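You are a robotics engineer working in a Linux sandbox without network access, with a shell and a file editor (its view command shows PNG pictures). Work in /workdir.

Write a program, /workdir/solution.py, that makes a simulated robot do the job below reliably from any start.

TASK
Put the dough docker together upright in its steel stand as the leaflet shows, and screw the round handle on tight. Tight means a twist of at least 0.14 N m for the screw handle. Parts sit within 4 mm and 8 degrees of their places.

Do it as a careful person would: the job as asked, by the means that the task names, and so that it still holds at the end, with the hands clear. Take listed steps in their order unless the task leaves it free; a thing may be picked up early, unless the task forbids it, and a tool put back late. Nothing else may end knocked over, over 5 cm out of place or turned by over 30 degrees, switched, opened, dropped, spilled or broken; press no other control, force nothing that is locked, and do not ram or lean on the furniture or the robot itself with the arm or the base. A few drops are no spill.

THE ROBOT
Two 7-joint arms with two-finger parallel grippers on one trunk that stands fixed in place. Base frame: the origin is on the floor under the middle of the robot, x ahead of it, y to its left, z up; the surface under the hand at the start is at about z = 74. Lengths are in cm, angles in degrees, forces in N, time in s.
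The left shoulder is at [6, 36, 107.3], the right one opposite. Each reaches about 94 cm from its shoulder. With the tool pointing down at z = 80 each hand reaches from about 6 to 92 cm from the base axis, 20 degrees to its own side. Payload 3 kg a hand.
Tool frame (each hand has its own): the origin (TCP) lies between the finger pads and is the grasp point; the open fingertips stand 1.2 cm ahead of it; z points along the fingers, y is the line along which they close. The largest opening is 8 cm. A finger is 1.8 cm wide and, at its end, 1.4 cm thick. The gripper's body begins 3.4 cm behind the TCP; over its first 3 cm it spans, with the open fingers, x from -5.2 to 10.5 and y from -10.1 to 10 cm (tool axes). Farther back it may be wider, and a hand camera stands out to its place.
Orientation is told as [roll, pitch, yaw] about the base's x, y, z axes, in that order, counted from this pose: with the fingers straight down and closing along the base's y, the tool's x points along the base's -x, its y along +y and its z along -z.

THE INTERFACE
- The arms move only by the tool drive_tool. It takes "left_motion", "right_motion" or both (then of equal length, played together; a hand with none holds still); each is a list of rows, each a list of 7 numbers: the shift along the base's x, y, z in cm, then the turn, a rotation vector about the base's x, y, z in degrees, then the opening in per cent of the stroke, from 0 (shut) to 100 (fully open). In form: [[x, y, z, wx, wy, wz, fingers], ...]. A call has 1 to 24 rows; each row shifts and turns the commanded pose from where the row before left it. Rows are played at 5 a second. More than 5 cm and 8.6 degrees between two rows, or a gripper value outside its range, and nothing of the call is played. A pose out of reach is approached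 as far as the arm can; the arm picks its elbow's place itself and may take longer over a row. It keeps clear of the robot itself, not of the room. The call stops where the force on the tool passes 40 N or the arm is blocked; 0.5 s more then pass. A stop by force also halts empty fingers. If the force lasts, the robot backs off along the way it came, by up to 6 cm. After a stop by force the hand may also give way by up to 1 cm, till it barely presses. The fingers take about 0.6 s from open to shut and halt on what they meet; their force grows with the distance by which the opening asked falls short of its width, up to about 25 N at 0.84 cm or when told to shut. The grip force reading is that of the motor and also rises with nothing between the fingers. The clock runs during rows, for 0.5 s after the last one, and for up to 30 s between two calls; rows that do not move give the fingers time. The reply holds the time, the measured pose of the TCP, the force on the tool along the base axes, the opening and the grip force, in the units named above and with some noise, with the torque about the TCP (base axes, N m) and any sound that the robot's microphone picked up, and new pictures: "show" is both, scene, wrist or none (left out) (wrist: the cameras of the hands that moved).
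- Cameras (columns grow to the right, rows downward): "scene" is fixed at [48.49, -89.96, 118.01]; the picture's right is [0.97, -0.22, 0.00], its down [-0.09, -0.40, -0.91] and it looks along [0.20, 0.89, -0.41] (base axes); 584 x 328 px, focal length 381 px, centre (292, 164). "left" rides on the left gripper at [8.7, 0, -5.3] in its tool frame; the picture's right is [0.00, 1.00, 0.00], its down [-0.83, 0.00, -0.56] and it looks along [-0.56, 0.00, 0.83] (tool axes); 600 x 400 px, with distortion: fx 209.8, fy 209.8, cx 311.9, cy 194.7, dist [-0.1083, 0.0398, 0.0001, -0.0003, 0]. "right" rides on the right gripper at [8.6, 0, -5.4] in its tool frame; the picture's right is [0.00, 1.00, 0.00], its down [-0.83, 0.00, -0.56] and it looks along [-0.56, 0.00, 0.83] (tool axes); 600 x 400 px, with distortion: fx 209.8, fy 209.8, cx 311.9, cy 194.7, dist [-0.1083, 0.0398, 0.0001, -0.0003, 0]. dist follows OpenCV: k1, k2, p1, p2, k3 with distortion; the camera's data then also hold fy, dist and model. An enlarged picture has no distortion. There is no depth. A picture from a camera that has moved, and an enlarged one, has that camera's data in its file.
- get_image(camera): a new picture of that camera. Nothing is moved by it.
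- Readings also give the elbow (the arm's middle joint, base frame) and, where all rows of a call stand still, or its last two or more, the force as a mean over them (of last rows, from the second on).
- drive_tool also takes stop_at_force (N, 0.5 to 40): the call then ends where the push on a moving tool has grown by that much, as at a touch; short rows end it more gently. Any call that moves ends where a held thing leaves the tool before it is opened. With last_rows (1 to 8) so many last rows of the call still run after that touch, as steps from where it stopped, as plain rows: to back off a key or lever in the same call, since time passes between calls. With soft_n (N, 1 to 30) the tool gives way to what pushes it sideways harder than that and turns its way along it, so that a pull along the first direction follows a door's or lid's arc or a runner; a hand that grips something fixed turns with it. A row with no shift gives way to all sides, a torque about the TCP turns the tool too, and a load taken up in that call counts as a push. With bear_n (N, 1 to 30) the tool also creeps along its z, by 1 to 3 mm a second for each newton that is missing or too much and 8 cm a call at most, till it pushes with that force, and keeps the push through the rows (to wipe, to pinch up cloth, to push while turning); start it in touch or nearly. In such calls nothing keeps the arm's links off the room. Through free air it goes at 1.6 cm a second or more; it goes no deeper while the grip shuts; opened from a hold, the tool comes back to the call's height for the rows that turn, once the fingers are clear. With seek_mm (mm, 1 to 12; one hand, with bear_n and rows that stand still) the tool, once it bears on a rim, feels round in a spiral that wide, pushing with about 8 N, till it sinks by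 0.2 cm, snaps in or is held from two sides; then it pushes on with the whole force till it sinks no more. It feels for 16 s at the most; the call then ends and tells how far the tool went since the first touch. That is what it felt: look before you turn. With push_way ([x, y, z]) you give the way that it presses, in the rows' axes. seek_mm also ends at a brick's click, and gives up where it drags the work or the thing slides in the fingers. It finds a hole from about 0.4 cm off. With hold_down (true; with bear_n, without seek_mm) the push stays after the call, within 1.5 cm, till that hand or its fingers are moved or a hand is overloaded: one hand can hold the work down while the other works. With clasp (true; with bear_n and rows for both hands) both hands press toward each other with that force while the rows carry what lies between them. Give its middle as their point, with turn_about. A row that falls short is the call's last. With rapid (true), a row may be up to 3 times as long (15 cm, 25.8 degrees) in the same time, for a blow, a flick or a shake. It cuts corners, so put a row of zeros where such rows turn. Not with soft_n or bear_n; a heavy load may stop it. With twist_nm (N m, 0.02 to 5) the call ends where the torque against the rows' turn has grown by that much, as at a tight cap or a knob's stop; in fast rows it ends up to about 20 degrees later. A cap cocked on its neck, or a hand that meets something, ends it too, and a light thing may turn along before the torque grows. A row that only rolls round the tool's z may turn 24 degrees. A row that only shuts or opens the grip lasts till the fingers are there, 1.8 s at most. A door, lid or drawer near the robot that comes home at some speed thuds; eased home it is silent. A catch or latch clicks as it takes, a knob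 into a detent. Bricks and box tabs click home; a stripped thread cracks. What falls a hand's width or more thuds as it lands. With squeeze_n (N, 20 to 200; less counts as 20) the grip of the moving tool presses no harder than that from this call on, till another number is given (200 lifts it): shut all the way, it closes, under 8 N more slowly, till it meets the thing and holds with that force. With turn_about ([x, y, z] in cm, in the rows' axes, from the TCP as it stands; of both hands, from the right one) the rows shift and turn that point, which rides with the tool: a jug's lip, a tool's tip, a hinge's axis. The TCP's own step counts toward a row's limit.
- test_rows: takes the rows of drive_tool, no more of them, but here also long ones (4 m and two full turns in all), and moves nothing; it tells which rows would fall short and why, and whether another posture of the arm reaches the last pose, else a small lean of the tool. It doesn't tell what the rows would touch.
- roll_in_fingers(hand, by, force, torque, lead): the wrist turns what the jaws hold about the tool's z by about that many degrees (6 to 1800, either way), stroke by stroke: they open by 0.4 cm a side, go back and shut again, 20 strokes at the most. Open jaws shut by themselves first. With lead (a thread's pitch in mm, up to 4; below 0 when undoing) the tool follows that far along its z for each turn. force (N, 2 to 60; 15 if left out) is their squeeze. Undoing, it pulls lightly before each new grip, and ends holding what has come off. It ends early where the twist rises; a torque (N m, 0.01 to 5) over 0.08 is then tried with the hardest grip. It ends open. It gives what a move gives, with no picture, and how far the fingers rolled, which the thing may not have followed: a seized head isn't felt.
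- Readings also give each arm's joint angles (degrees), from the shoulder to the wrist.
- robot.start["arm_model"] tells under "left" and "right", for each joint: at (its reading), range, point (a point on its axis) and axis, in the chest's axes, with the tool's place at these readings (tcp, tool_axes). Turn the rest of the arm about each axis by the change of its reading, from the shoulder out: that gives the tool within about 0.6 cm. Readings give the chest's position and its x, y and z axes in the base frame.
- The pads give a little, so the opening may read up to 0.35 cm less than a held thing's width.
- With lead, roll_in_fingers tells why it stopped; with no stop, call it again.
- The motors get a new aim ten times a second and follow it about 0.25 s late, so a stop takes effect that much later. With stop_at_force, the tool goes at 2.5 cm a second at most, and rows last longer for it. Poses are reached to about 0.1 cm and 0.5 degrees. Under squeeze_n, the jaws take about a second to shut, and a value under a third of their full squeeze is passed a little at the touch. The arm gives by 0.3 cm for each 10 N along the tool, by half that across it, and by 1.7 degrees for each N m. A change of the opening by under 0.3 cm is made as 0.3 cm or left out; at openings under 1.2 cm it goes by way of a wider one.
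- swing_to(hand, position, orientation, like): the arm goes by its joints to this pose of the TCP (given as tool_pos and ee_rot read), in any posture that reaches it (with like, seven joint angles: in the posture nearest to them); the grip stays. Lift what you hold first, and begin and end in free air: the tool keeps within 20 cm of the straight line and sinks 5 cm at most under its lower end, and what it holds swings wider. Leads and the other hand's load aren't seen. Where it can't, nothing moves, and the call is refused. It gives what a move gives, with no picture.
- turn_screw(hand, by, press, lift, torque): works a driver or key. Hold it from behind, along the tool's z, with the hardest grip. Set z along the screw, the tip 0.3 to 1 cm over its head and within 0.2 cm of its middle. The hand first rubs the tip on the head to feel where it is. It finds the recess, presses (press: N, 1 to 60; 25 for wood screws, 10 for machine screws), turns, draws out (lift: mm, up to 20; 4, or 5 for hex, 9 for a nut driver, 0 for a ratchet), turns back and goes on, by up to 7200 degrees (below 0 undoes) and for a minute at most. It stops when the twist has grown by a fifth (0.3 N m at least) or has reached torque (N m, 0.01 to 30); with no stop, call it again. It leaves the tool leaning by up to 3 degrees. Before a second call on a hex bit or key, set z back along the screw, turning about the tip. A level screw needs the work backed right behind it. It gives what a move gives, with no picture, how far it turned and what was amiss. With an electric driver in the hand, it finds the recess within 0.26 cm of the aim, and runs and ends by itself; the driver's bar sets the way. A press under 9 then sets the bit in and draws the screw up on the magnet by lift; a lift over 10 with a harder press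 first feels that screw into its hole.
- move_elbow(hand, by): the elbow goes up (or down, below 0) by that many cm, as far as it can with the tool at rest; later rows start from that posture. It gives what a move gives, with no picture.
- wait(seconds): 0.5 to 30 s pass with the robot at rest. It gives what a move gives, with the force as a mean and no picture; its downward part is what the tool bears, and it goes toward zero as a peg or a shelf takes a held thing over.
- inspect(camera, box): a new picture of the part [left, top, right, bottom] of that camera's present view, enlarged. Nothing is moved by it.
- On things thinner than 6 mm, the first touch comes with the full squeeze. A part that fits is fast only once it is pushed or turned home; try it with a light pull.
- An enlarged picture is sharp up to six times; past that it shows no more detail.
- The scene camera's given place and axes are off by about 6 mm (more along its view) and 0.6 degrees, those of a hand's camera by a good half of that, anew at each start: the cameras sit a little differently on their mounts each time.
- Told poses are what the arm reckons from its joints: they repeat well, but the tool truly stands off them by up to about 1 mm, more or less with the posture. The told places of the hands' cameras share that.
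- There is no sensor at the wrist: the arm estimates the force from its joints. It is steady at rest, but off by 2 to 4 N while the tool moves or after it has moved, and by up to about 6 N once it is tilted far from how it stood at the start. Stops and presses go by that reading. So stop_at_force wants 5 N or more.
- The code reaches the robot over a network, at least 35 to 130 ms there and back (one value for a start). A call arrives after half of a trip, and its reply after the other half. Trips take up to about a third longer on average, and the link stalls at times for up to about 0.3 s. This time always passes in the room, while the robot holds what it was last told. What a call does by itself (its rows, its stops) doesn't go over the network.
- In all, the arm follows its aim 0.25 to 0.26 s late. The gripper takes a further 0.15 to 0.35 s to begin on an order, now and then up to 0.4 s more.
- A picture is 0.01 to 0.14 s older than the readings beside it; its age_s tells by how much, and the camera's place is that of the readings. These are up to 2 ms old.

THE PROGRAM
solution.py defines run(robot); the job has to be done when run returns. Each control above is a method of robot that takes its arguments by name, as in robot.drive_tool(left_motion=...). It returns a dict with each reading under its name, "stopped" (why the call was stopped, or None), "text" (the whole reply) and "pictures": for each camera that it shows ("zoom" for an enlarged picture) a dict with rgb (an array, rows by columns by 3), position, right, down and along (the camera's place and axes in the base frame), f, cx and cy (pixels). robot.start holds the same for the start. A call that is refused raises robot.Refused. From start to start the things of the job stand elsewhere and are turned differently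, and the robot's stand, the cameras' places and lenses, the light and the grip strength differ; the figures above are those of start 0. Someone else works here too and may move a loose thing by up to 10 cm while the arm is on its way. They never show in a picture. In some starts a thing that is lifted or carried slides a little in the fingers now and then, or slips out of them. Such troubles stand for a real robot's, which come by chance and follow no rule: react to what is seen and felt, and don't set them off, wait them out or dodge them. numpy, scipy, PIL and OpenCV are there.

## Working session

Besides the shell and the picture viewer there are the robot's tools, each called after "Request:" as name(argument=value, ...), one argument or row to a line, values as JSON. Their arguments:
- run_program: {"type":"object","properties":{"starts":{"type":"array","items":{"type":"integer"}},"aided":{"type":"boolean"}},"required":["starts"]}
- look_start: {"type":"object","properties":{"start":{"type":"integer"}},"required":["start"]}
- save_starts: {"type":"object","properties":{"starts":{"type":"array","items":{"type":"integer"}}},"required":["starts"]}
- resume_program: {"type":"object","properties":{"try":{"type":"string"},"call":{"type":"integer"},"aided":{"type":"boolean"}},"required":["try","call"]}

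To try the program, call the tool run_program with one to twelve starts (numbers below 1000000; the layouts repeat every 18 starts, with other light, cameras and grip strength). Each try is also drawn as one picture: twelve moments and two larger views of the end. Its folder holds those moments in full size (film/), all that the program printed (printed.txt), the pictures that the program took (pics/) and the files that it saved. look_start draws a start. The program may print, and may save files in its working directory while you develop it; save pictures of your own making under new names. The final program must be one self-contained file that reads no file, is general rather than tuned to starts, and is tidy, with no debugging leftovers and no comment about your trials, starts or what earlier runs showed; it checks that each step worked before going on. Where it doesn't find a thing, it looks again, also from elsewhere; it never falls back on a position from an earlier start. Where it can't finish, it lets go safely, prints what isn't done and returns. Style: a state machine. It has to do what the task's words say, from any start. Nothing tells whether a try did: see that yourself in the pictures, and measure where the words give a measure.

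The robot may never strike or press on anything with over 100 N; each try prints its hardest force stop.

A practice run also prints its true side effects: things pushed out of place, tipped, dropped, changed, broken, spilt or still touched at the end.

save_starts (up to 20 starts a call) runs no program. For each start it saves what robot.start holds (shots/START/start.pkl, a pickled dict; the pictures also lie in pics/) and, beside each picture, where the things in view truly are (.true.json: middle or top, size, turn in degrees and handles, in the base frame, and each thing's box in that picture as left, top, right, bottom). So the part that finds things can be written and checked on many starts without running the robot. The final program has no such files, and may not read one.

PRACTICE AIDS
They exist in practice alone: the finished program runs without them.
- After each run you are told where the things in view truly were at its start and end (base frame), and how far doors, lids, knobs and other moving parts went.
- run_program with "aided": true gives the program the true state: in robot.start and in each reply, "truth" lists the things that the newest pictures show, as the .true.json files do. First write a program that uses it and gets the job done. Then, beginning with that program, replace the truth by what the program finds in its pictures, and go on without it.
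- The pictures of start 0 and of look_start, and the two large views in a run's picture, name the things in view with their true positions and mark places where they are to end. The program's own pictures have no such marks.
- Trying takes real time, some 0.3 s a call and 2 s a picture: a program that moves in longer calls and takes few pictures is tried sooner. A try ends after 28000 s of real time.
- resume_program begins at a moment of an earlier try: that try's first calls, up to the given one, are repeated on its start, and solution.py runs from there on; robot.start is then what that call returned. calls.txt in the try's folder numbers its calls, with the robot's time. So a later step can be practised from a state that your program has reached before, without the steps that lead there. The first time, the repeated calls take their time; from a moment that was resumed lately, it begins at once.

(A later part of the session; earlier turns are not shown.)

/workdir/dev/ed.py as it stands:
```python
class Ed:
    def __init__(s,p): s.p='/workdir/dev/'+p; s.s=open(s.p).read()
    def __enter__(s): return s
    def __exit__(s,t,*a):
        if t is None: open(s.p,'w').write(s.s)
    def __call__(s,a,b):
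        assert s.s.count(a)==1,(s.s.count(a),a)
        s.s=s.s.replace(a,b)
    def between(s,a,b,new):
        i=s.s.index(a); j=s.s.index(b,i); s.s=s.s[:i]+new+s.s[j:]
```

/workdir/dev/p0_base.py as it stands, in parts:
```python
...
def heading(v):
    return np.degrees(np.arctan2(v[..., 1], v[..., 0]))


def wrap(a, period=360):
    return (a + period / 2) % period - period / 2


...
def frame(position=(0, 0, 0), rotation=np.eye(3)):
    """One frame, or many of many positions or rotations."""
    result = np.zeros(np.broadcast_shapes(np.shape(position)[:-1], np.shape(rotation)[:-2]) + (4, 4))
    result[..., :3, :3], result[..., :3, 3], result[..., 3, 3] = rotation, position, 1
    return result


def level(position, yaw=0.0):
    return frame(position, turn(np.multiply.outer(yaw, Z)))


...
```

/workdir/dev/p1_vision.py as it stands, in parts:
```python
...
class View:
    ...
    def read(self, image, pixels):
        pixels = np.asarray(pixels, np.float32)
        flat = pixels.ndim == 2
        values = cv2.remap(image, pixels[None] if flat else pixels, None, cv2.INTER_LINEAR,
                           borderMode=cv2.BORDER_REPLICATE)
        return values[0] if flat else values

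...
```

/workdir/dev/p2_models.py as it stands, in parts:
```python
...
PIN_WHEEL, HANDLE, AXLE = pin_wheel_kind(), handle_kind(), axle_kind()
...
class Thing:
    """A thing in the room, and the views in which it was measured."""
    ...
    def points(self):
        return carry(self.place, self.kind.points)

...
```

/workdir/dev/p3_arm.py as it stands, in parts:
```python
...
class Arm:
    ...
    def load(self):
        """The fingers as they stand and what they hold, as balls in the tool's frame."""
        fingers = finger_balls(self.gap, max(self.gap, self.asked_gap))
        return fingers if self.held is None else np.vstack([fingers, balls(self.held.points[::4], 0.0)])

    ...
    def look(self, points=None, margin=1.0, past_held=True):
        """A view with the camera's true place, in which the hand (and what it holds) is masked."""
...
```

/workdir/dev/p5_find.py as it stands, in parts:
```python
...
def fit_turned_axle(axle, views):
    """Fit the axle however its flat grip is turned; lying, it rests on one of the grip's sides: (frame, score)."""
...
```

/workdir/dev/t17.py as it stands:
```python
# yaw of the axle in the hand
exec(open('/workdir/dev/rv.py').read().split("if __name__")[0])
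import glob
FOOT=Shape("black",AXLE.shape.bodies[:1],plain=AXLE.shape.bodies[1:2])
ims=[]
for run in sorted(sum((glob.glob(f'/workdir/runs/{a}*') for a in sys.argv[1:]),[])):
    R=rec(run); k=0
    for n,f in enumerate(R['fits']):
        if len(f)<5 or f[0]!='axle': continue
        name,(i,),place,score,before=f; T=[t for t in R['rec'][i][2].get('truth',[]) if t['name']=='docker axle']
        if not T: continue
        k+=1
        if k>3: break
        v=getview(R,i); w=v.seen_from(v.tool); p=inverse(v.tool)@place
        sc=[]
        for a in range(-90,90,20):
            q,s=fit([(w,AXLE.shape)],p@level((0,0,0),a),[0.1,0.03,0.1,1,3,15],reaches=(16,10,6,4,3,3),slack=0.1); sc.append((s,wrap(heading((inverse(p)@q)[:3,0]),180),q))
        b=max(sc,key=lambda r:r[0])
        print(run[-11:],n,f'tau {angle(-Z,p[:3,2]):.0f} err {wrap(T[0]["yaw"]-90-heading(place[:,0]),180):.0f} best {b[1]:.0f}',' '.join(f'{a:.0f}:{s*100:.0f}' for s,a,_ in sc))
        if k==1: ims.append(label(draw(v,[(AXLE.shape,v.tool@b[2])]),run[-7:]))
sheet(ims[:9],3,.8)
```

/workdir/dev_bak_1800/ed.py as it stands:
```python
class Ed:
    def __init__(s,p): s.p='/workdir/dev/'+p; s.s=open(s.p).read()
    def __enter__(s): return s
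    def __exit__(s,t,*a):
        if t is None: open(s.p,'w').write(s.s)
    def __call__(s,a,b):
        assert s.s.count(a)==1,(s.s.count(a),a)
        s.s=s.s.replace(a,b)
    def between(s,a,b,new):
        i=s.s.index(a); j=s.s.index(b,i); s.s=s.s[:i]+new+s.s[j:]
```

```bash
cd /workdir; export OMP_NUM_THREADS=1; cd dev; python3 - <<'E'
exec(open('/workdir/dev/ed.py').read())
with Ed('p2_models.py') as e:
    e('''half=(0.6, 0.9)).points for radius, z in ((0.3, lowest + 0.15), (0.15, lowest))])''','''half=(0.6, 0.89)).points for radius, z in ((0.23, lowest + 0.25), (0.02, lowest))])''')
with Ed('p6_job.py') as e:
    e('''        near = arm.look(points[np.linalg.norm(points - planned[:3], axis=1) < 8], 1.0)''','''        near = arm.look(points[np.linalg.norm(points - planned[:3], axis=1) < (8 if part.upright else 14)], 1.0)''')
E
cd ..; cat > dev/t24.py <<'E'
exec(open('/workdir/dev/rv.py').read().split("if __name__")[0])
S=pickle.load(open('/tmp/t23.pkl','rb')); rng=np.random.default_rng(0)
for V,T in S:
    out=[]
    for k in range(3):
        a=Thing(AXLE,frame(rng.normal(0,.08,3))@T@level((0,0,0),rng.uniform(0,180)))
        p,s=fit_turned_axle(a,V); out.append(f'{wrap(heading(p[:,0])-heading(T[:,0]),180):.0f}:{s:.2f}')
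    print(len(V),out)
E
python3 dev/t24.py; python3 dev/t17.py 2>&1 | tail -12 | cut -c1-200;  grep -v "^\[[0-9]* t[0-9]*\]     \|fixtures\|views\|loose\|STATE" runs/030_start88/log.txt | grep -B14 -A8 "handle does not find" | cut -c1-190; grep -v "fixtures\|views\|loose\|STATE\|move_elbow" runs/030_start84/log.txt | grep -B12 -A8 "caught" | cut -c1-190
```

```text
2 ['2:0.78', '2:0.78', '2:0.77']
2 ['-2:0.76', '-2:0.76', '-2:0.76']
2 ['-1:0.59', '-1:0.59', '-0:0.58']
2 ['-5:0.71', '-0:0.74', '-5:0.71']
2 ['0:0.79', '0:0.78', '0:0.78']
4 ['2:0.72', '2:0.72', '2:0.72']
4 ['1:0.68', '0:0.67', '-1:0.67']
        ^^^^^^^^^^^^^^^^^^^^^^^^^^^^^^^^^^
        [ImageFile._Tile("zip", (0, 0) + single_im.size, 0, rawmode)],
        ^^^^^^^^^^^^^^^^^^^^^^^^^^^^^^^^^^^^^^^^^^^^^^^^^^^^^^^^^^^^^^
    )
    ^
    _encode_tile(im, fp, tile, bufsize, None, exc)
    ~~~~~~~~~~~~^^^^^^^^^^^^^^^^^^^^^^^^^^^^^^^^^^
    encoder.setimage(im.im, extents)
    ~~~~~~~~~~~~~~~~^^^^^^^^^^^^^^^^
ValueError: cannot write empty image
[554 t735]   plan handle right [ 74.9  -33.44  76.94  -0.     9.35 -12.06] held [1.79 0.   0.82] tau 80 gap 4.2 cost 3.7 without [] (1.3s)
[556 t739]   fit#77 handle [77, 79, 555] [ 72.99 -32.94  76.43] axis [ 0.98 -0.2  -0.01] tilt 90.7 yaw -111.6 score 0.63 (0.0s)
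[567 t753]   inhand#78 handle [566] [ 1.91 -0.06  0.92] moved [ 0.11 -0.06  0.13] [-0.45 -0.43  0.79] scores [0.77 0.77 0.42 0.22 0.42 0.19] gap 2.29
[567 t753]   mouth#79 [562, 565] [63.68 -7.01 94.18] axis [-0.01  0.    1.  ] tilt 0.4 yaw 0.1 score 0.66
[576 t762]   probe handle (0, 0.75) sunk 1.36 of 1.32
[579 t766]   probe handle (0, 0) sunk 1.38 of 1.32
[584 t771]   probe handle (0.16, 0) sunk 1.33 of 1.32
[589 t776]   probe handle (-0.16, 0) sunk 0.02 of 1.32
[594 t780]   probe handle (0.08, 0.14) sunk 1.30 of 1.32
[599 t785]   probe handle (-0.08, -0.14) sunk 0.04 of 1.32
[604 t789]   probe handle (-0.08, 0.14) sunk 0.02 of 1.32
[609 t794]   probe handle (0.08, -0.14) sunk 1.33 of 1.32
[614 t798]   probe handle (0.32, 0) sunk 1.33 of 1.32
[619 t803]   probe handle (-0.32, 0) sunk 0.01 of 1.32
[619 t803] SETBACK the handle does not find its way in
[627 t809]   inhand#80 handle [626] [ 1.9  -0.04  0.78] moved [-0.01  0.02 -0.13] [-0.3   2.29 -0.48] scores [0.77 0.77 0.33 0.21 0.37 0.25] gap 2.29
[627 t809]   mouth#81 [622, 625] [64.45 -8.1  94.41] axis [-0.02  0.01  1.  ] tilt 1.2 yaw 0.2 score 0.53
[630 t815]   inhand#82 handle [629] [ 1.89 -0.09  0.73] moved [-0.01 -0.04 -0.05] [-0.    0.05  0.36] scores [0.81 0.81 0.53 0.21 0.43 0.2 ] gap 2.29
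[640 t825]   fit#83 handle [637, 639] [50.04 -1.9  75.01] axis [0.26 0.97 0.  ] tilt 89.8 yaw -12.1 score 0.72 (0.5s)
[640 t825]   fit#84 handle [637, 639] [50.12 -1.91 75.22] axis [0.26 0.97 0.  ] tilt 89.9 yaw -12.4 score 0.70 (0.0s)
[640 t825]   plan handle right [50.61 -0.08 75.93 -0.   39.92 75.03] held [ 1.01 -0.    1.76] tau 50 gap 4.2 cost 3.9 without [] (2.8s)
[643 t833]   fit#85 handle [637, 639, 642] [50.05 -1.95 75.17] axis [ 0.26  0.97 -0.  ] tilt 90.2 yaw -21.6 score 0.70 (0.0s)
[654 t847]   inhand#86 handle [653] [ 0.97 -0.09  1.91] moved [ 0.06 -0.08  0.17] [-0.57 -1.02  0.81] scores [0.74 0.74 0.73 0.34 0.61 0.42] gap 2.32
[102 t131]   probe axle (0, 0) sunk 4.58 of 4.66
[108 t137]   fit#18 axle [105, 107] [74.57 11.36 94.57] axis [0.   0.01 1.  ] tilt 0.3 yaw -0.2 score 0.73 (0.0s)
[108 t137]   plan guide wheel right [ 84.89 -22.06  76.19   6.05  -6.83 -30.7 ] held [0.08 0.   0.69] tau 30 gap 7.0 cost 6.2 without [] (0.2s)
[110 t140]   fit#19 guide wheel [44, 46, 109] [ 84.81 -21.91  75.43] axis [ 0.29 -0.28  0.92] tilt 23.7 yaw -66.3 score 0.86 (0.0s)
[122 t153]   inhand#20 guide wheel [121] [0.07 0.07 0.69] moved [0.02 0.07 0.06] [-0.17  2.7   0.23] scores [0.86 0.86 0.18 0.46 0.26 0.19] gap 4.98
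[122 t153]   mouth#21 [118, 120] [74.6  11.41 94.52] axis [-0.  0.  1.] tilt 0.2 yaw -0.2 score 0.71
[126 t159]     drive_tool right {'stop_at_force': 7} pos [74.33, 11.35, 94.43] [0.3, -33.0, 4.5] F [0.2, 0.4, 0.0] T [-0.02, 0.02, -0.13] gap 4.98 | stopped in row 2 (right hand): the force 
[126 t159]   probe guide wheel (0, 0) sunk 1.61 of 4.90
[127 t176]     drive_tool right {'bear_n': 5, 'seek_mm': 3, 'push_way': [0, 0, -1]} pos [74.34, 11.08, 94.45] [0.3, -33.3, 3.8] F [-0.8, -0.5, 2.6] T [0.09, -0.28, -0.12] gap 4.98 | None ['t
[128 t177]     drive_tool right {'stop_at_force': 7} pos [74.37, 11.04, 94.44] [0.0, -33.3, 4.5] F [-1.2, -0.9, -0.3] T [0.04, -0.21, -0.05] gap 4.98 | stopped in row 1 (right hand): the for
[129 t194]     drive_tool right {'bear_n': 5, 'seek_mm': 3, 'push_way': [0, 0, -1]} pos [74.43, 10.84, 94.45] [0.1, -33.1, 3.5] F [-0.3, 0.5, 4.0] T [0.11, -0.15, 0.03] gap 4.98 | None ['the
[130 t196]     drive_tool right {'stop_at_force': 7} pos [74.35, 10.82, 94.46] [0.1, -33.1, 4.0] F [1.7, 0.8, -1.2] T [0.04, 0.09, -0.27] gap 4.98 | stopped in row 1 (right hand): the force 
[130 t196] SETBACK the guide wheel caught 1.2 cm down its way
[138 t202]   inhand#22 guide wheel [137] [0.06 0.06 0.73] moved [-0.01 -0.01  0.04] [ 0.35 -0.2  -0.05] scores [0.97 0.97 0.21 0.64 0.08 0.22] gap 4.98
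[138 t202]   mouth#23 [133, 136] [74.57 11.46 94.52] axis [-0.01 -0.    1.  ] tilt 0.4 yaw -0.1 score 0.75
[142 t208]   probe guide wheel (0, 0) sunk 4.90 of 4.90
[145 t211]   fit#24 guide wheel [144] [74.63 11.46 82.96] axis [-0. -0.  1.] tilt 0.3 yaw 0.7 score 0.82 (0.0s)
[145 t211]   plan pin wheel left [ 62.36  27.1   76.76  -0.07  -0.52 -17.98] held [0.01 0.   0.85] tau 0 gap 7.2 cost 4.3 without [] (0.2s)
[147 t216]     swing_to right {'hand': 'right', 'position': [42.0, -36.01, 102.0], 'orientation': [0, 0, 0], 'like': [0, -30, 0, 156, 0, 54, 0]} pos [42.03, -35.97, 101.98] [0.0, 0.1, 0.3] F
[149 t219]   fit#25 pin wheel [53, 55, 148] [62.29 27.1  75.91] axis [-0.01  0.    1.  ] tilt 0.6 yaw -3.0 score 0.74 (0.1s)
[154 t226]     drive_tool left {} pos [62.22, 27.15, 80.77] [0.3, -0.9, -18.2] F [0.6, 0.1, -0.7] T [0.01, 0.22, 0.0] gap 0.2 | stopped in row 4 (left hand): the held thing left the tool; th
```

```bash
cd /workdir && ls && ls runs | tail -30 && wc -l dev/p*.py && df -h . | tail -1
```

```text
build.py
dev
dev_bak_1100
dev_bak_1330
dev_bak_1430
dev_bak_1600
dev_bak_1700
dev_bak_1800
lg.sh
mont.py
pics
runs
shots
solution.py
start0
026_start29
026_start31
027_start19
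027_start27
027_start31
027_start32
027_start33
027_start34
027_start35
028_start70
028_start71
028_start72
028_start73
028_start74
028_start75
028_start76
028_start77
028_start78
028_start79
028_start80
028_start81
029_start74
030_start82
030_start83
030_start84
030_start85
030_start86
030_start87
030_start88
030_start89
  122 dev/p0_base.py
  208 dev/p1_vision.py
  162 dev/p2_models.py
  271 dev/p3_arm.py
  366 dev/p4_scene.py
  205 dev/p5_find.py
  427 dev/p6_job.py
 1761 total
/dev/vda        252G   28G   55G  34% /
```

```bash
cd /workdir && cat dev/p6_job.py
```

```text
# ---------------------------------------------------------------- the job

LOOK_HEIGHT = 99.0  # of the TCP: the open fingers pass over the axle's tip
SURVEYS = [((42, 36), (66, 36), (66, 10), (46, 12)), ((36, 48), (58, 54), (70, 24), (56, 2), (38, 18))]
GOOD_FIT = 0.4
HOVER = 0.4  # of a part over its place, before it is lowered
PROBES = [(0, 0), (0.16, 0), (-0.16, 0), (0.08, 0.14), (-0.08, -0.14), (-0.08, 0.14), (0.08, -0.14), (0.32, 0), (-0.32, 0)]
TWIST = 0.25  # N m, with a margin over the 0.14 that is asked
HANDLE_GRIP = 2.6  # over its middle, when it is turned
PITCH = 1.25  # mm, of the axle's thread
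SETBACKS_A_STEP, PICKS_A_STEP = 9, 12


class Job:
    """The state machine: each state is a method that returns the next one."""

    def __init__(self, robot):
        self.robot = robot
        self.arms = [Arm(robot, side) for side in ("left", "right")]
        self.scene = Scene(self.arms)
        self.arm = self.part = self.grasp = self.stroke = None
        self.retry = self.calibrate  # the state that follows a setback
        self.surveys = self.setbacks = self.picks = 0
        self.tight = False  # whether the handle has borne the twist

    def run(self, state):
        while state:
            try:
                state = state()
            except (Setback, self.robot.Refused) as setback:
                print(f"Setback: {setback}.")
                self.setbacks += 1
                state = self.recover if self.setbacks <= SETBACKS_A_STEP else self.give_up

    @property
    def kind(self):
        """The sort of part that is due."""
        return ORDER[len(self.scene.built)]

    # ---- shared moves

    def travel(self, arm, goal, without=()):
        """Take an arm to a pose by a clear way, with the other arm at its home."""
        for other in self.arms:
            if other is not arm and apart(other.aim, other.home) > 1:
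                other.go(*self.scene.route(other, other.home))
                other.raise_elbow()
        arm.go(*self.scene.route(arm, goal, without))
        arm.raise_elbow()

    def two_views(self, arm, points, attitude, height, margin, without, used=()):
        views = []
        for pose in self.scene.vantages(arm, points, attitude, height, without, used):
            self.travel(arm, pose)
            views.append(arm.look(points, margin))
        return views

    def measure_part(self, part):
        """Fit a loose part in two enlarged views, and from elsewhere if need be; forget it if it isn't there."""
        kind, used = part.kind, []
        arm = min(self.arms, key=lambda arm: apart(arm.shoulder, part.middle))
        attitude = [0, 0, heading(part.middle - arm.shoulder)]
        standing = kind is AXLE and part.upright
        points = part.points if standing else part.middle + circle(max(kind.radius, kind.high - kind.mark[2]), 0)
        while len(used) < 4:
            views = self.two_views(arm, points, attitude, LOOK_HEIGHT, 1.8, [part], used)
            if not views:
                break
            place, score = (fit_part(part.shape, views, [part.place], (0.5, 0.5, 0.1, 1, 1, 0.5), 1.3) if standing
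                            else fit_resting(kind, views, np.r_[part.middle[:2], self.scene.floor(part.middle[None])]))
            if score > GOOD_FIT:
                part.place, part.views = place, views
                if kind is AXLE and self.scene.boards[0].distance(carry(place, Z * (AXLE.low + 1))) > -0.02:
                    self.measure_ends(arm, part, attitude)
                part.place = self.scene.settle(part, part.views)[0]
                return
            used += views
        self.scene.loose.remove(part)

    def measure_ends(self, arm, axle, attitude):
        """Fit the axle outside its holder, where it may be turned anyhow, in enlarged views of its ends."""
        views = []
        for z in (-16, -16 if axle.upright else -2):
            end = axle.points[np.abs(AXLE.points[:, 2] - z) < 5]
            views += self.two_views(arm, end, attitude, LOOK_HEIGHT, 1.8, [axle], views)
        place, score = fit_turned_axle(axle, views) if views else (None, 0)
        if score > GOOD_FIT:
            axle.place, axle.views = place, axle.views if axle.upright else views

    def measure_in_hand(self, arm):
        """Correct the place of the held part, which may have slid in the fingers; False if it can't be made out."""
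        held = arm.held
        far = held.kind.points[:, 2] < (-10 if held.kind is AXLE else np.inf)
        for _ in range(3):
            view = arm.look(carry(arm.tool, held.points[far]), 0.7, past_held=False)
            place, score = fit_held(held, view.seen_from(view.tool))
            if score < GOOD_FIT:
                return False
            moved, held.place = np.linalg.norm(place[:3, 3] - held.place[:3, 3]), place
            if moved < 0.7:
                break
        return True

    def probe(self, arm, start, offset, depth):
        """Lower the held part from a little off the start, by depth or until it is stopped; gives how far it sank."""
        across = tool_axes(start)[:, 1]
        over = shifted(start, np.dot(offset, [np.cross(across, Z), across]))
        if not np.allclose(arm.aim, over):
            arm.go(shifted(arm.aim, Z * (over[2] - arm.aim[2])), over, within=0.04, step=1.2)
        arm.drive(shifted(over, -Z * depth), stop_at_force=7)
        return start[2] - arm.pose[2]

    def enter(self, arm, start, depth, least):
        """Probe round the start until the held part no longer lands on the rim; gives how far it sank."""
        for offset in PROBES:
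            if (sunk := self.probe(arm, start, offset, depth)) > least:
                return sunk
        raise Setback(f"the {self.kind.name} does not find its way in")

    def feed(self, arm, depth, least):
        """Lower the held part by depth or until it is stopped; where that is too soon, feel for the way on."""
        start = arm.aim
        sunk = self.enter(arm, start, depth, HOVER + 0.3)
        for _ in range(2):
            if sunk < least:
                arm.call("drive_tool", **{f"{arm.side}_motion": [[0] * 7] * 3}, bear_n=5, seek_mm=3, push_way=[0, 0, -1])
                arm.aim = arm.pose
                arm.drive(shifted(arm.aim, Z * (start[2] - depth - arm.aim[2])), stop_at_force=7)
                sunk = start[2] - arm.pose[2]
        if sunk < least:
            raise Setback(f"the {self.kind.name} caught {sunk - HOVER:.1f} cm down its way")

    def put_down(self, arm):
        """Put the held part on a free place of the table."""
        kind = arm.held.kind
        for _ in range(2):
            cost, pose, place = self.scene.plan_set_down(arm, kind, arm.held.place)
            if np.isinf(cost):
                self.let_down(arm)
                raise Setback(f"the {kind.name} had to be put down as it hung")
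            self.travel(arm, shifted(pose, Z * 2.5))
            before = arm.held.place
            self.measure_in_hand(arm)
            if angle(before[:3, 2], arm.held.place[:3, 2]) < 8:
                break
        pose = pose_near(place @ inverse(arm.held.place), pose)
        arm.go(shifted(pose, Z * 1.2), within=0.1, step=1.5)
        arm.drive(shifted(pose, -Z * 0.1), stop_at_force=6)
        arm.release(min(kind.width + 2, STROKE))
        self.scene.loose.insert(0, Thing(kind, place))
        self.rise(arm, 6)

    def let_down(self, arm):
        """Lower the held part on a free place by touch alone."""
        spots, _ = self.scene.free_spots(arm, arm.held.kind)
        if not len(spots):
            raise Setback(f"there is no place to put the {arm.held.kind.name} down")
        pose = np.r_[spots[0] + 2 * Z, 0, 0, heading(spots[0] - arm.shoulder)]
        self.travel(arm, shifted(pose, Z * (3 - arm.held.kind.low)))
        arm.drive(pose, stop_at_force=6)
        arm.release()
        self.rise(arm, 6)

    def rise(self, arm, by):
        arm.go(shifted(arm.aim, Z * by), step=2.5)

    # ---- states

    def calibrate(self):
        for arm in self.arms:
            for x, y in SURVEYS[0]:
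                self.travel(arm, shifted(arm.home, [x - 42, (y - 36) * arm.outward, 0]))
                if arm.calibrate():
                    break
            else:
                raise Setback(f"the {arm.side} camera can't make out its own fingers")
        self.retry = self.survey
        return self.survey

    def survey(self):
        """Look over the whole table and note where everything is."""
        scene, views = self.scene, []
        self.surveys += 1
        for arm in self.arms:
            own = []
            for x, y in SURVEYS[self.setbacks > 1 and self.surveys % 2 == 0 and not arm.held]:
                self.travel(arm, np.r_[x, y * arm.outward, arm.home[2:]])
                own.append(arm.look())
            arm.tone = wood_tone(own)
            for view in own:
                view.tone = arm.tone
            views += own
        scene.update(views)
        return self.measure

    def measure(self):
        """Look closely at each part that has only been sighted, and see that none is missing."""
        scene, self.retry = self.scene, self.survey
        while sighted := scene.weed():
            self.measure_part(sighted[0])
        if scene.newest and scene.lacking(self.kind, scene.loose):
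            return self.verify
        scene.newest = None
        missing = sorted({kind.name for kind in ORDER if scene.lacking(kind, scene.loose) > 0})
        if missing and self.setbacks < 2:
            raise Setback(f"not in sight: {', '.join(missing)}")
        return self.choose

    def choose(self):
        """Settle on the next part, or on one that is in its way, and on how to take it."""
        scene, self.retry = self.scene, self.survey
        if len(scene.built) == len(ORDER):
            return self.finish
        if self.picks == PICKS_A_STEP:
            return self.give_up
        if self.arm and self.arm.held:
            return self.aim
        due = [part for part in scene.near(scene.stand, np.inf) if part.kind is self.kind]
        for part in due:
            self.part, self.grasp = part, scene.plan_pick(part)
            for other in scene.near(part, 16) if self.grasp.cost > EASY + 5 else ():
                if scene.plan_pick(part, [other]).cost < self.grasp.cost - 3 and (aside := scene.plan_pick(other)).arm:
                    print(f"The {other.kind.name} is in the way of the {part.kind.name} and is taken first.")
                    self.part, self.grasp = other, aside
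                    break
            if self.grasp.arm and (self.grasp.cost < EASY or self.picks % 4 != 3):
                return self.pick
        for part in due:
            self.stroke = scene.plan_push(part)
            if self.stroke:
                self.part = part
                return self.push
        if due and self.grasp.arm:
            return self.pick
        for part in due:
            part.views = []
        raise Setback(f"no {self.kind.name} is in sight and within reach")

    def push(self):
        """Push a part that leaves the hand no room to where it can be gripped."""
        (arm, first, last), part = self.stroke, self.part
        self.arm, self.picks = arm, self.picks + 1
        print(f"The {part.kind.name} lies cramped and is pushed into the open.")
        arm.set_gap(0)
        self.travel(arm, shifted(first, Z * 5))
        arm.go(shifted(first, Z * 3), within=0.08)
        part.views = []
        if not arm.drive(first, stop_at_force=10):
            raise Setback(f"the fingers met something beside the {part.kind.name}")
        arm.drive(last, stop_at_force=10)
        part.place = frame((arm.pose - first)[:3] * [1, 1, 0]) @ part.place
        self.rise(arm, 6)
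        arm.asked_gap = STROKE
        return self.measure

    def pick(self):
        """Take a last close look at the part, grip it and lift it."""
        part, kind = self.part, self.part.kind
        _, arm, held, planned, gap = self.grasp
        self.arm, arm.asked_gap = arm, gap
        self.picks += 1
        closing = tool_axes(planned)[:, 1]
        upward = unit(Z - closing[2] * closing) * max(4.2, part.points[:, 2].max() - planned[2] + 2.4)
        self.travel(arm, shifted(planned, upward))
        points = part.points
        near = arm.look(points[np.linalg.norm(points - planned[:3], axis=1) < (8 if part.upright else 14)], 1.0)
        place, score = self.scene.settle(part, part.views + [near], search=0.4)
        pose = pose_near(place @ inverse(held), planned)
        if score < GOOD_FIT or np.linalg.norm((pose - planned)[:3]) > 0.6 or np.abs(pose - planned)[3:].max() > 12:
            part.views = []
            raise Setback(f"the {kind.name} is not where it was")
        part.place = place
        arm.go(shifted(pose, upward * 0.6), within=0.08)
        if not arm.drive(pose, stop_at_force=10) and np.linalg.norm(arm.pose[:3] - pose[:3]) > 0.3:
            part.views = []
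            raise Setback(f"the fingers met something on their way to the {kind.name}")
        self.scene.loose.remove(part)
        held = inverse(arm.tool) @ place
        arm.set_gap(0)
        if not -0.55 < arm.gap - kind.width < 0.3:
            raise Setback(f"the fingers closed to {arm.gap:.1f} cm on the {kind.name}")
        held[1, 3] -= carry(held, Z * kind.grips[0])[1]
        arm.held = Thing(kind, held)
        arm.go(*self.scene.way_up(arm), step=1.2)
        return self.aim

    def aim(self):
        """Bring the part right over its place, measuring both with the same camera."""
        arm, scene, kind = self.arm, self.scene, self.arm.held.kind
        cost, yaw, planned = scene.plan_mount(arm, kind, arm.held.place)
        if np.isinf(cost):
            return self.set_down
        target = scene.stand if kind is AXLE else scene.built[0]
        marks = carry(target.place, circle(1.5, STAND.high, 8) if kind is AXLE else AXLE.solids[0].points[::4])
        hanging = np.vstack([arm.load(), CAMERA])
        hang = (hanging[:, 3] - hanging[:, :3] @ tool_axes(planned)[2]).max()
        views = self.two_views(arm, marks, planned[3:], marks[:, 2].max() + hang + 3, 1.6, [target])
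        if not self.measure_in_hand(arm):
            raise Setback(f"the {kind.name} can't be made out in the fingers")
        mouth = scene.find_mouth(views)
        cost, yaw, planned = scene.plan_mount(arm, kind, arm.held.place)
        if np.isinf(cost):
            return self.set_down
        over = pose_near(level(mouth + Z * (HOVER - kind.low), yaw) @ inverse(arm.held.place), planned)
        self.retry, scene.newest = self.verify, Thing(kind, scene.seat(kind))
        self.travel(arm, shifted(over, Z * 2), without=[scene.newest])
        arm.go(over, within=0.04, step=1.2)
        return self.lower

    def lower(self):
        """Lower the axle into its socket, or another part over the thread, and let go."""
        arm, kind = self.arm, self.kind
        above = carry(arm.tool, arm.held.place[:3, 3])[2] - self.scene.seat(kind)[2, 3]
        if kind is AXLE:
            self.feed(arm, above + 0.2, above - 0.4)
        elif kind is HANDLE:
            # Beside its bore the handle lands on the tip; over the thread it sinks half a centimetre farther.
            start = arm.aim
            on_tip = max(self.probe(arm, start, (0, 0.75), above), HOVER - 0.2)
            if self.enter(arm, start, above, on_tip + 0.28) > on_tip + 0.9:
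                raise Setback("the handle did not meet the thread")
        else:
            headroom = (arm.held.place[2, 3] + PALM_BACK) / -arm.held.place[2, 2] - 0.45
            self.feed(arm, min(above - 0.15, HOVER - kind.low + min(headroom, 4.0)), THREAD + 0.75)
        arm.release()
        self.rise(arm, 5.5)
        return self.screw if kind is HANDLE else self.verify

    def screw(self):
        """Take the handle from above and start its thread under a light push."""
        grip = carry(self.scene.seat(HANDLE), Z * HANDLE_GRIP)
        self.arm = arm = min(self.arms, key=lambda arm: apart(arm.shoulder, grip))
        self.retry, self.tight, arm.asked_gap = self.verify, False, STROKE
        pose = np.r_[grip, 0, 0, heading(grip - arm.shoulder) + 45]
        self.travel(arm, shifted(pose, Z * 4.5))
        arm.go(pose, within=0.08, step=1.5)
        arm.set_gap(0)
        if abs(arm.gap - HANDLE.width) > 0.4:
            raise Setback(f"the fingers closed to {arm.gap:.1f} cm on the handle")
        arm.call("drive_tool", **{f"{arm.side}_motion": [[0, 0, 0, 0, 0, -15, 0]] * 6}, bear_n=5, twist_nm=TWIST)
        arm.aim = arm.pose
        arm.release()
        return self.tighten

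    def tighten(self):
        """Roll the handle down its thread until the twist is reached twice running."""
        arm, felt = self.arm, False
        for _ in range(7):
            arm.go(np.r_[carry(self.scene.seat(HANDLE), Z * HANDLE_GRIP), 0, 0, arm.aim[5]], within=0.08, step=1.2)
            reply = arm.call("roll_in_fingers", hand=arm.side, by=900, force=20, torque=TWIST, lead=PITCH)
            arm.aim = arm.pose
            arm.release()  # all the way, since the handle may cling to a pad
            before, felt = felt, "torque asked for" in (reply["stopped"] or "")
            if before and felt and reply["fingers rolled"] < 120:
                self.tight = True
                self.rise(arm, 6)
                return self.verify
        raise Setback("the handle does not get tight")

    def verify(self):
        """See that the part sits in its place."""
        arm, scene, kind = self.arm, self.scene, self.kind
        part, self.retry = Thing(kind, scene.seat(kind)), self.survey
        arm.asked_gap = STROKE
        attitude, height = [0, 0, heading(part.middle - arm.shoulder)], max(LOOK_HEIGHT, part.points[:, 2].max() + 4)
        guesses = [part.place @ level((0, 0, 0), a) for a in ((0, 10, 20) if kind is PIN_WHEEL else (0,))]
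        guesses += [frame(Z * up) @ part.place for up in (0.5, 1.0) if kind is HANDLE]
        spread, used = (0.1, 0.1, 0.2, 1, 1, 0.5 if kind is AXLE else 4), []
        for quick in (True, False, False)[kind in (AXLE, HANDLE):]:
            views = ([arm.look(part.points)] if quick else
                     self.two_views(arm, part.points, attitude, height, 1.0, [scene.newest, *scene.built], used))
            used += views
            place, score = fit_part(part.shape, views, guesses, spread, search=0.3) if views else (None, 0)
            if score > GOOD_FIT and abs(place[2, 3] - part.place[2, 3]) < 0.35 and (self.tight or kind is not HANDLE):
                break
            if score > GOOD_FIT and kind is HANDLE:
                self.retry = self.screw
                raise Setback("the handle is not screwed home")
        else:
            raise Setback(f"the {kind.name} is not in its place")
        if kind is AXLE:
            part.place = place
        scene.built.append(part)
        scene.newest, self.setbacks, self.picks = None, 0, 0
        print(f"Step {len(scene.built)}: the {kind.name} is in place.")
        return self.choose

    def set_down(self):
        """Put the part down so that it can be taken in a better way or by the other arm."""
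        self.put_down(self.arm)
        return self.measure

    def recover(self):
        """Back out, and go on from what is now the case."""
        for arm in self.arms:
            if arm.held is None and arm.asked_gap < arm.gap + 0.3 < STROKE:
                arm.release(arm.gap + 1.0)
            if arm.aim[2] < arm.home[2] - 1:
                arm.drive(shifted(arm.aim, Z * 5), step=2.5)
                arm.aim = arm.pose
            if arm.held is None:
                arm.asked_gap = STROKE
        if self.arm and self.arm.held:
            self.retry, self.scene.newest = self.survey, None
            return (self.set_down, self.aim, self.survey)[self.setbacks % 3]
        return self.retry

    def give_up(self):
        """Let go safely and tell what is left."""
        for arm in self.arms:
            for step in (self.recover, lambda: arm.held and self.put_down(arm)) * 3:
                with contextlib.suppress(Setback, self.robot.Refused):
                    step()
        return self.finish

    def finish(self):
        """Take the hands away and tell how far the job got."""
        for arm in self.arms:
            with contextlib.suppress(Setback, self.robot.Refused):
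                arm.go(*self.scene.route(arm, arm.home))
        left = [kind.name for kind in ORDER[len(self.scene.built):]]
        print(f"Not done: {', '.join(left)}." if left else "Done: the docker is together and its handle is tight.")


def run(robot):
    job = Job(robot)
    job.run(job.calibrate)
```

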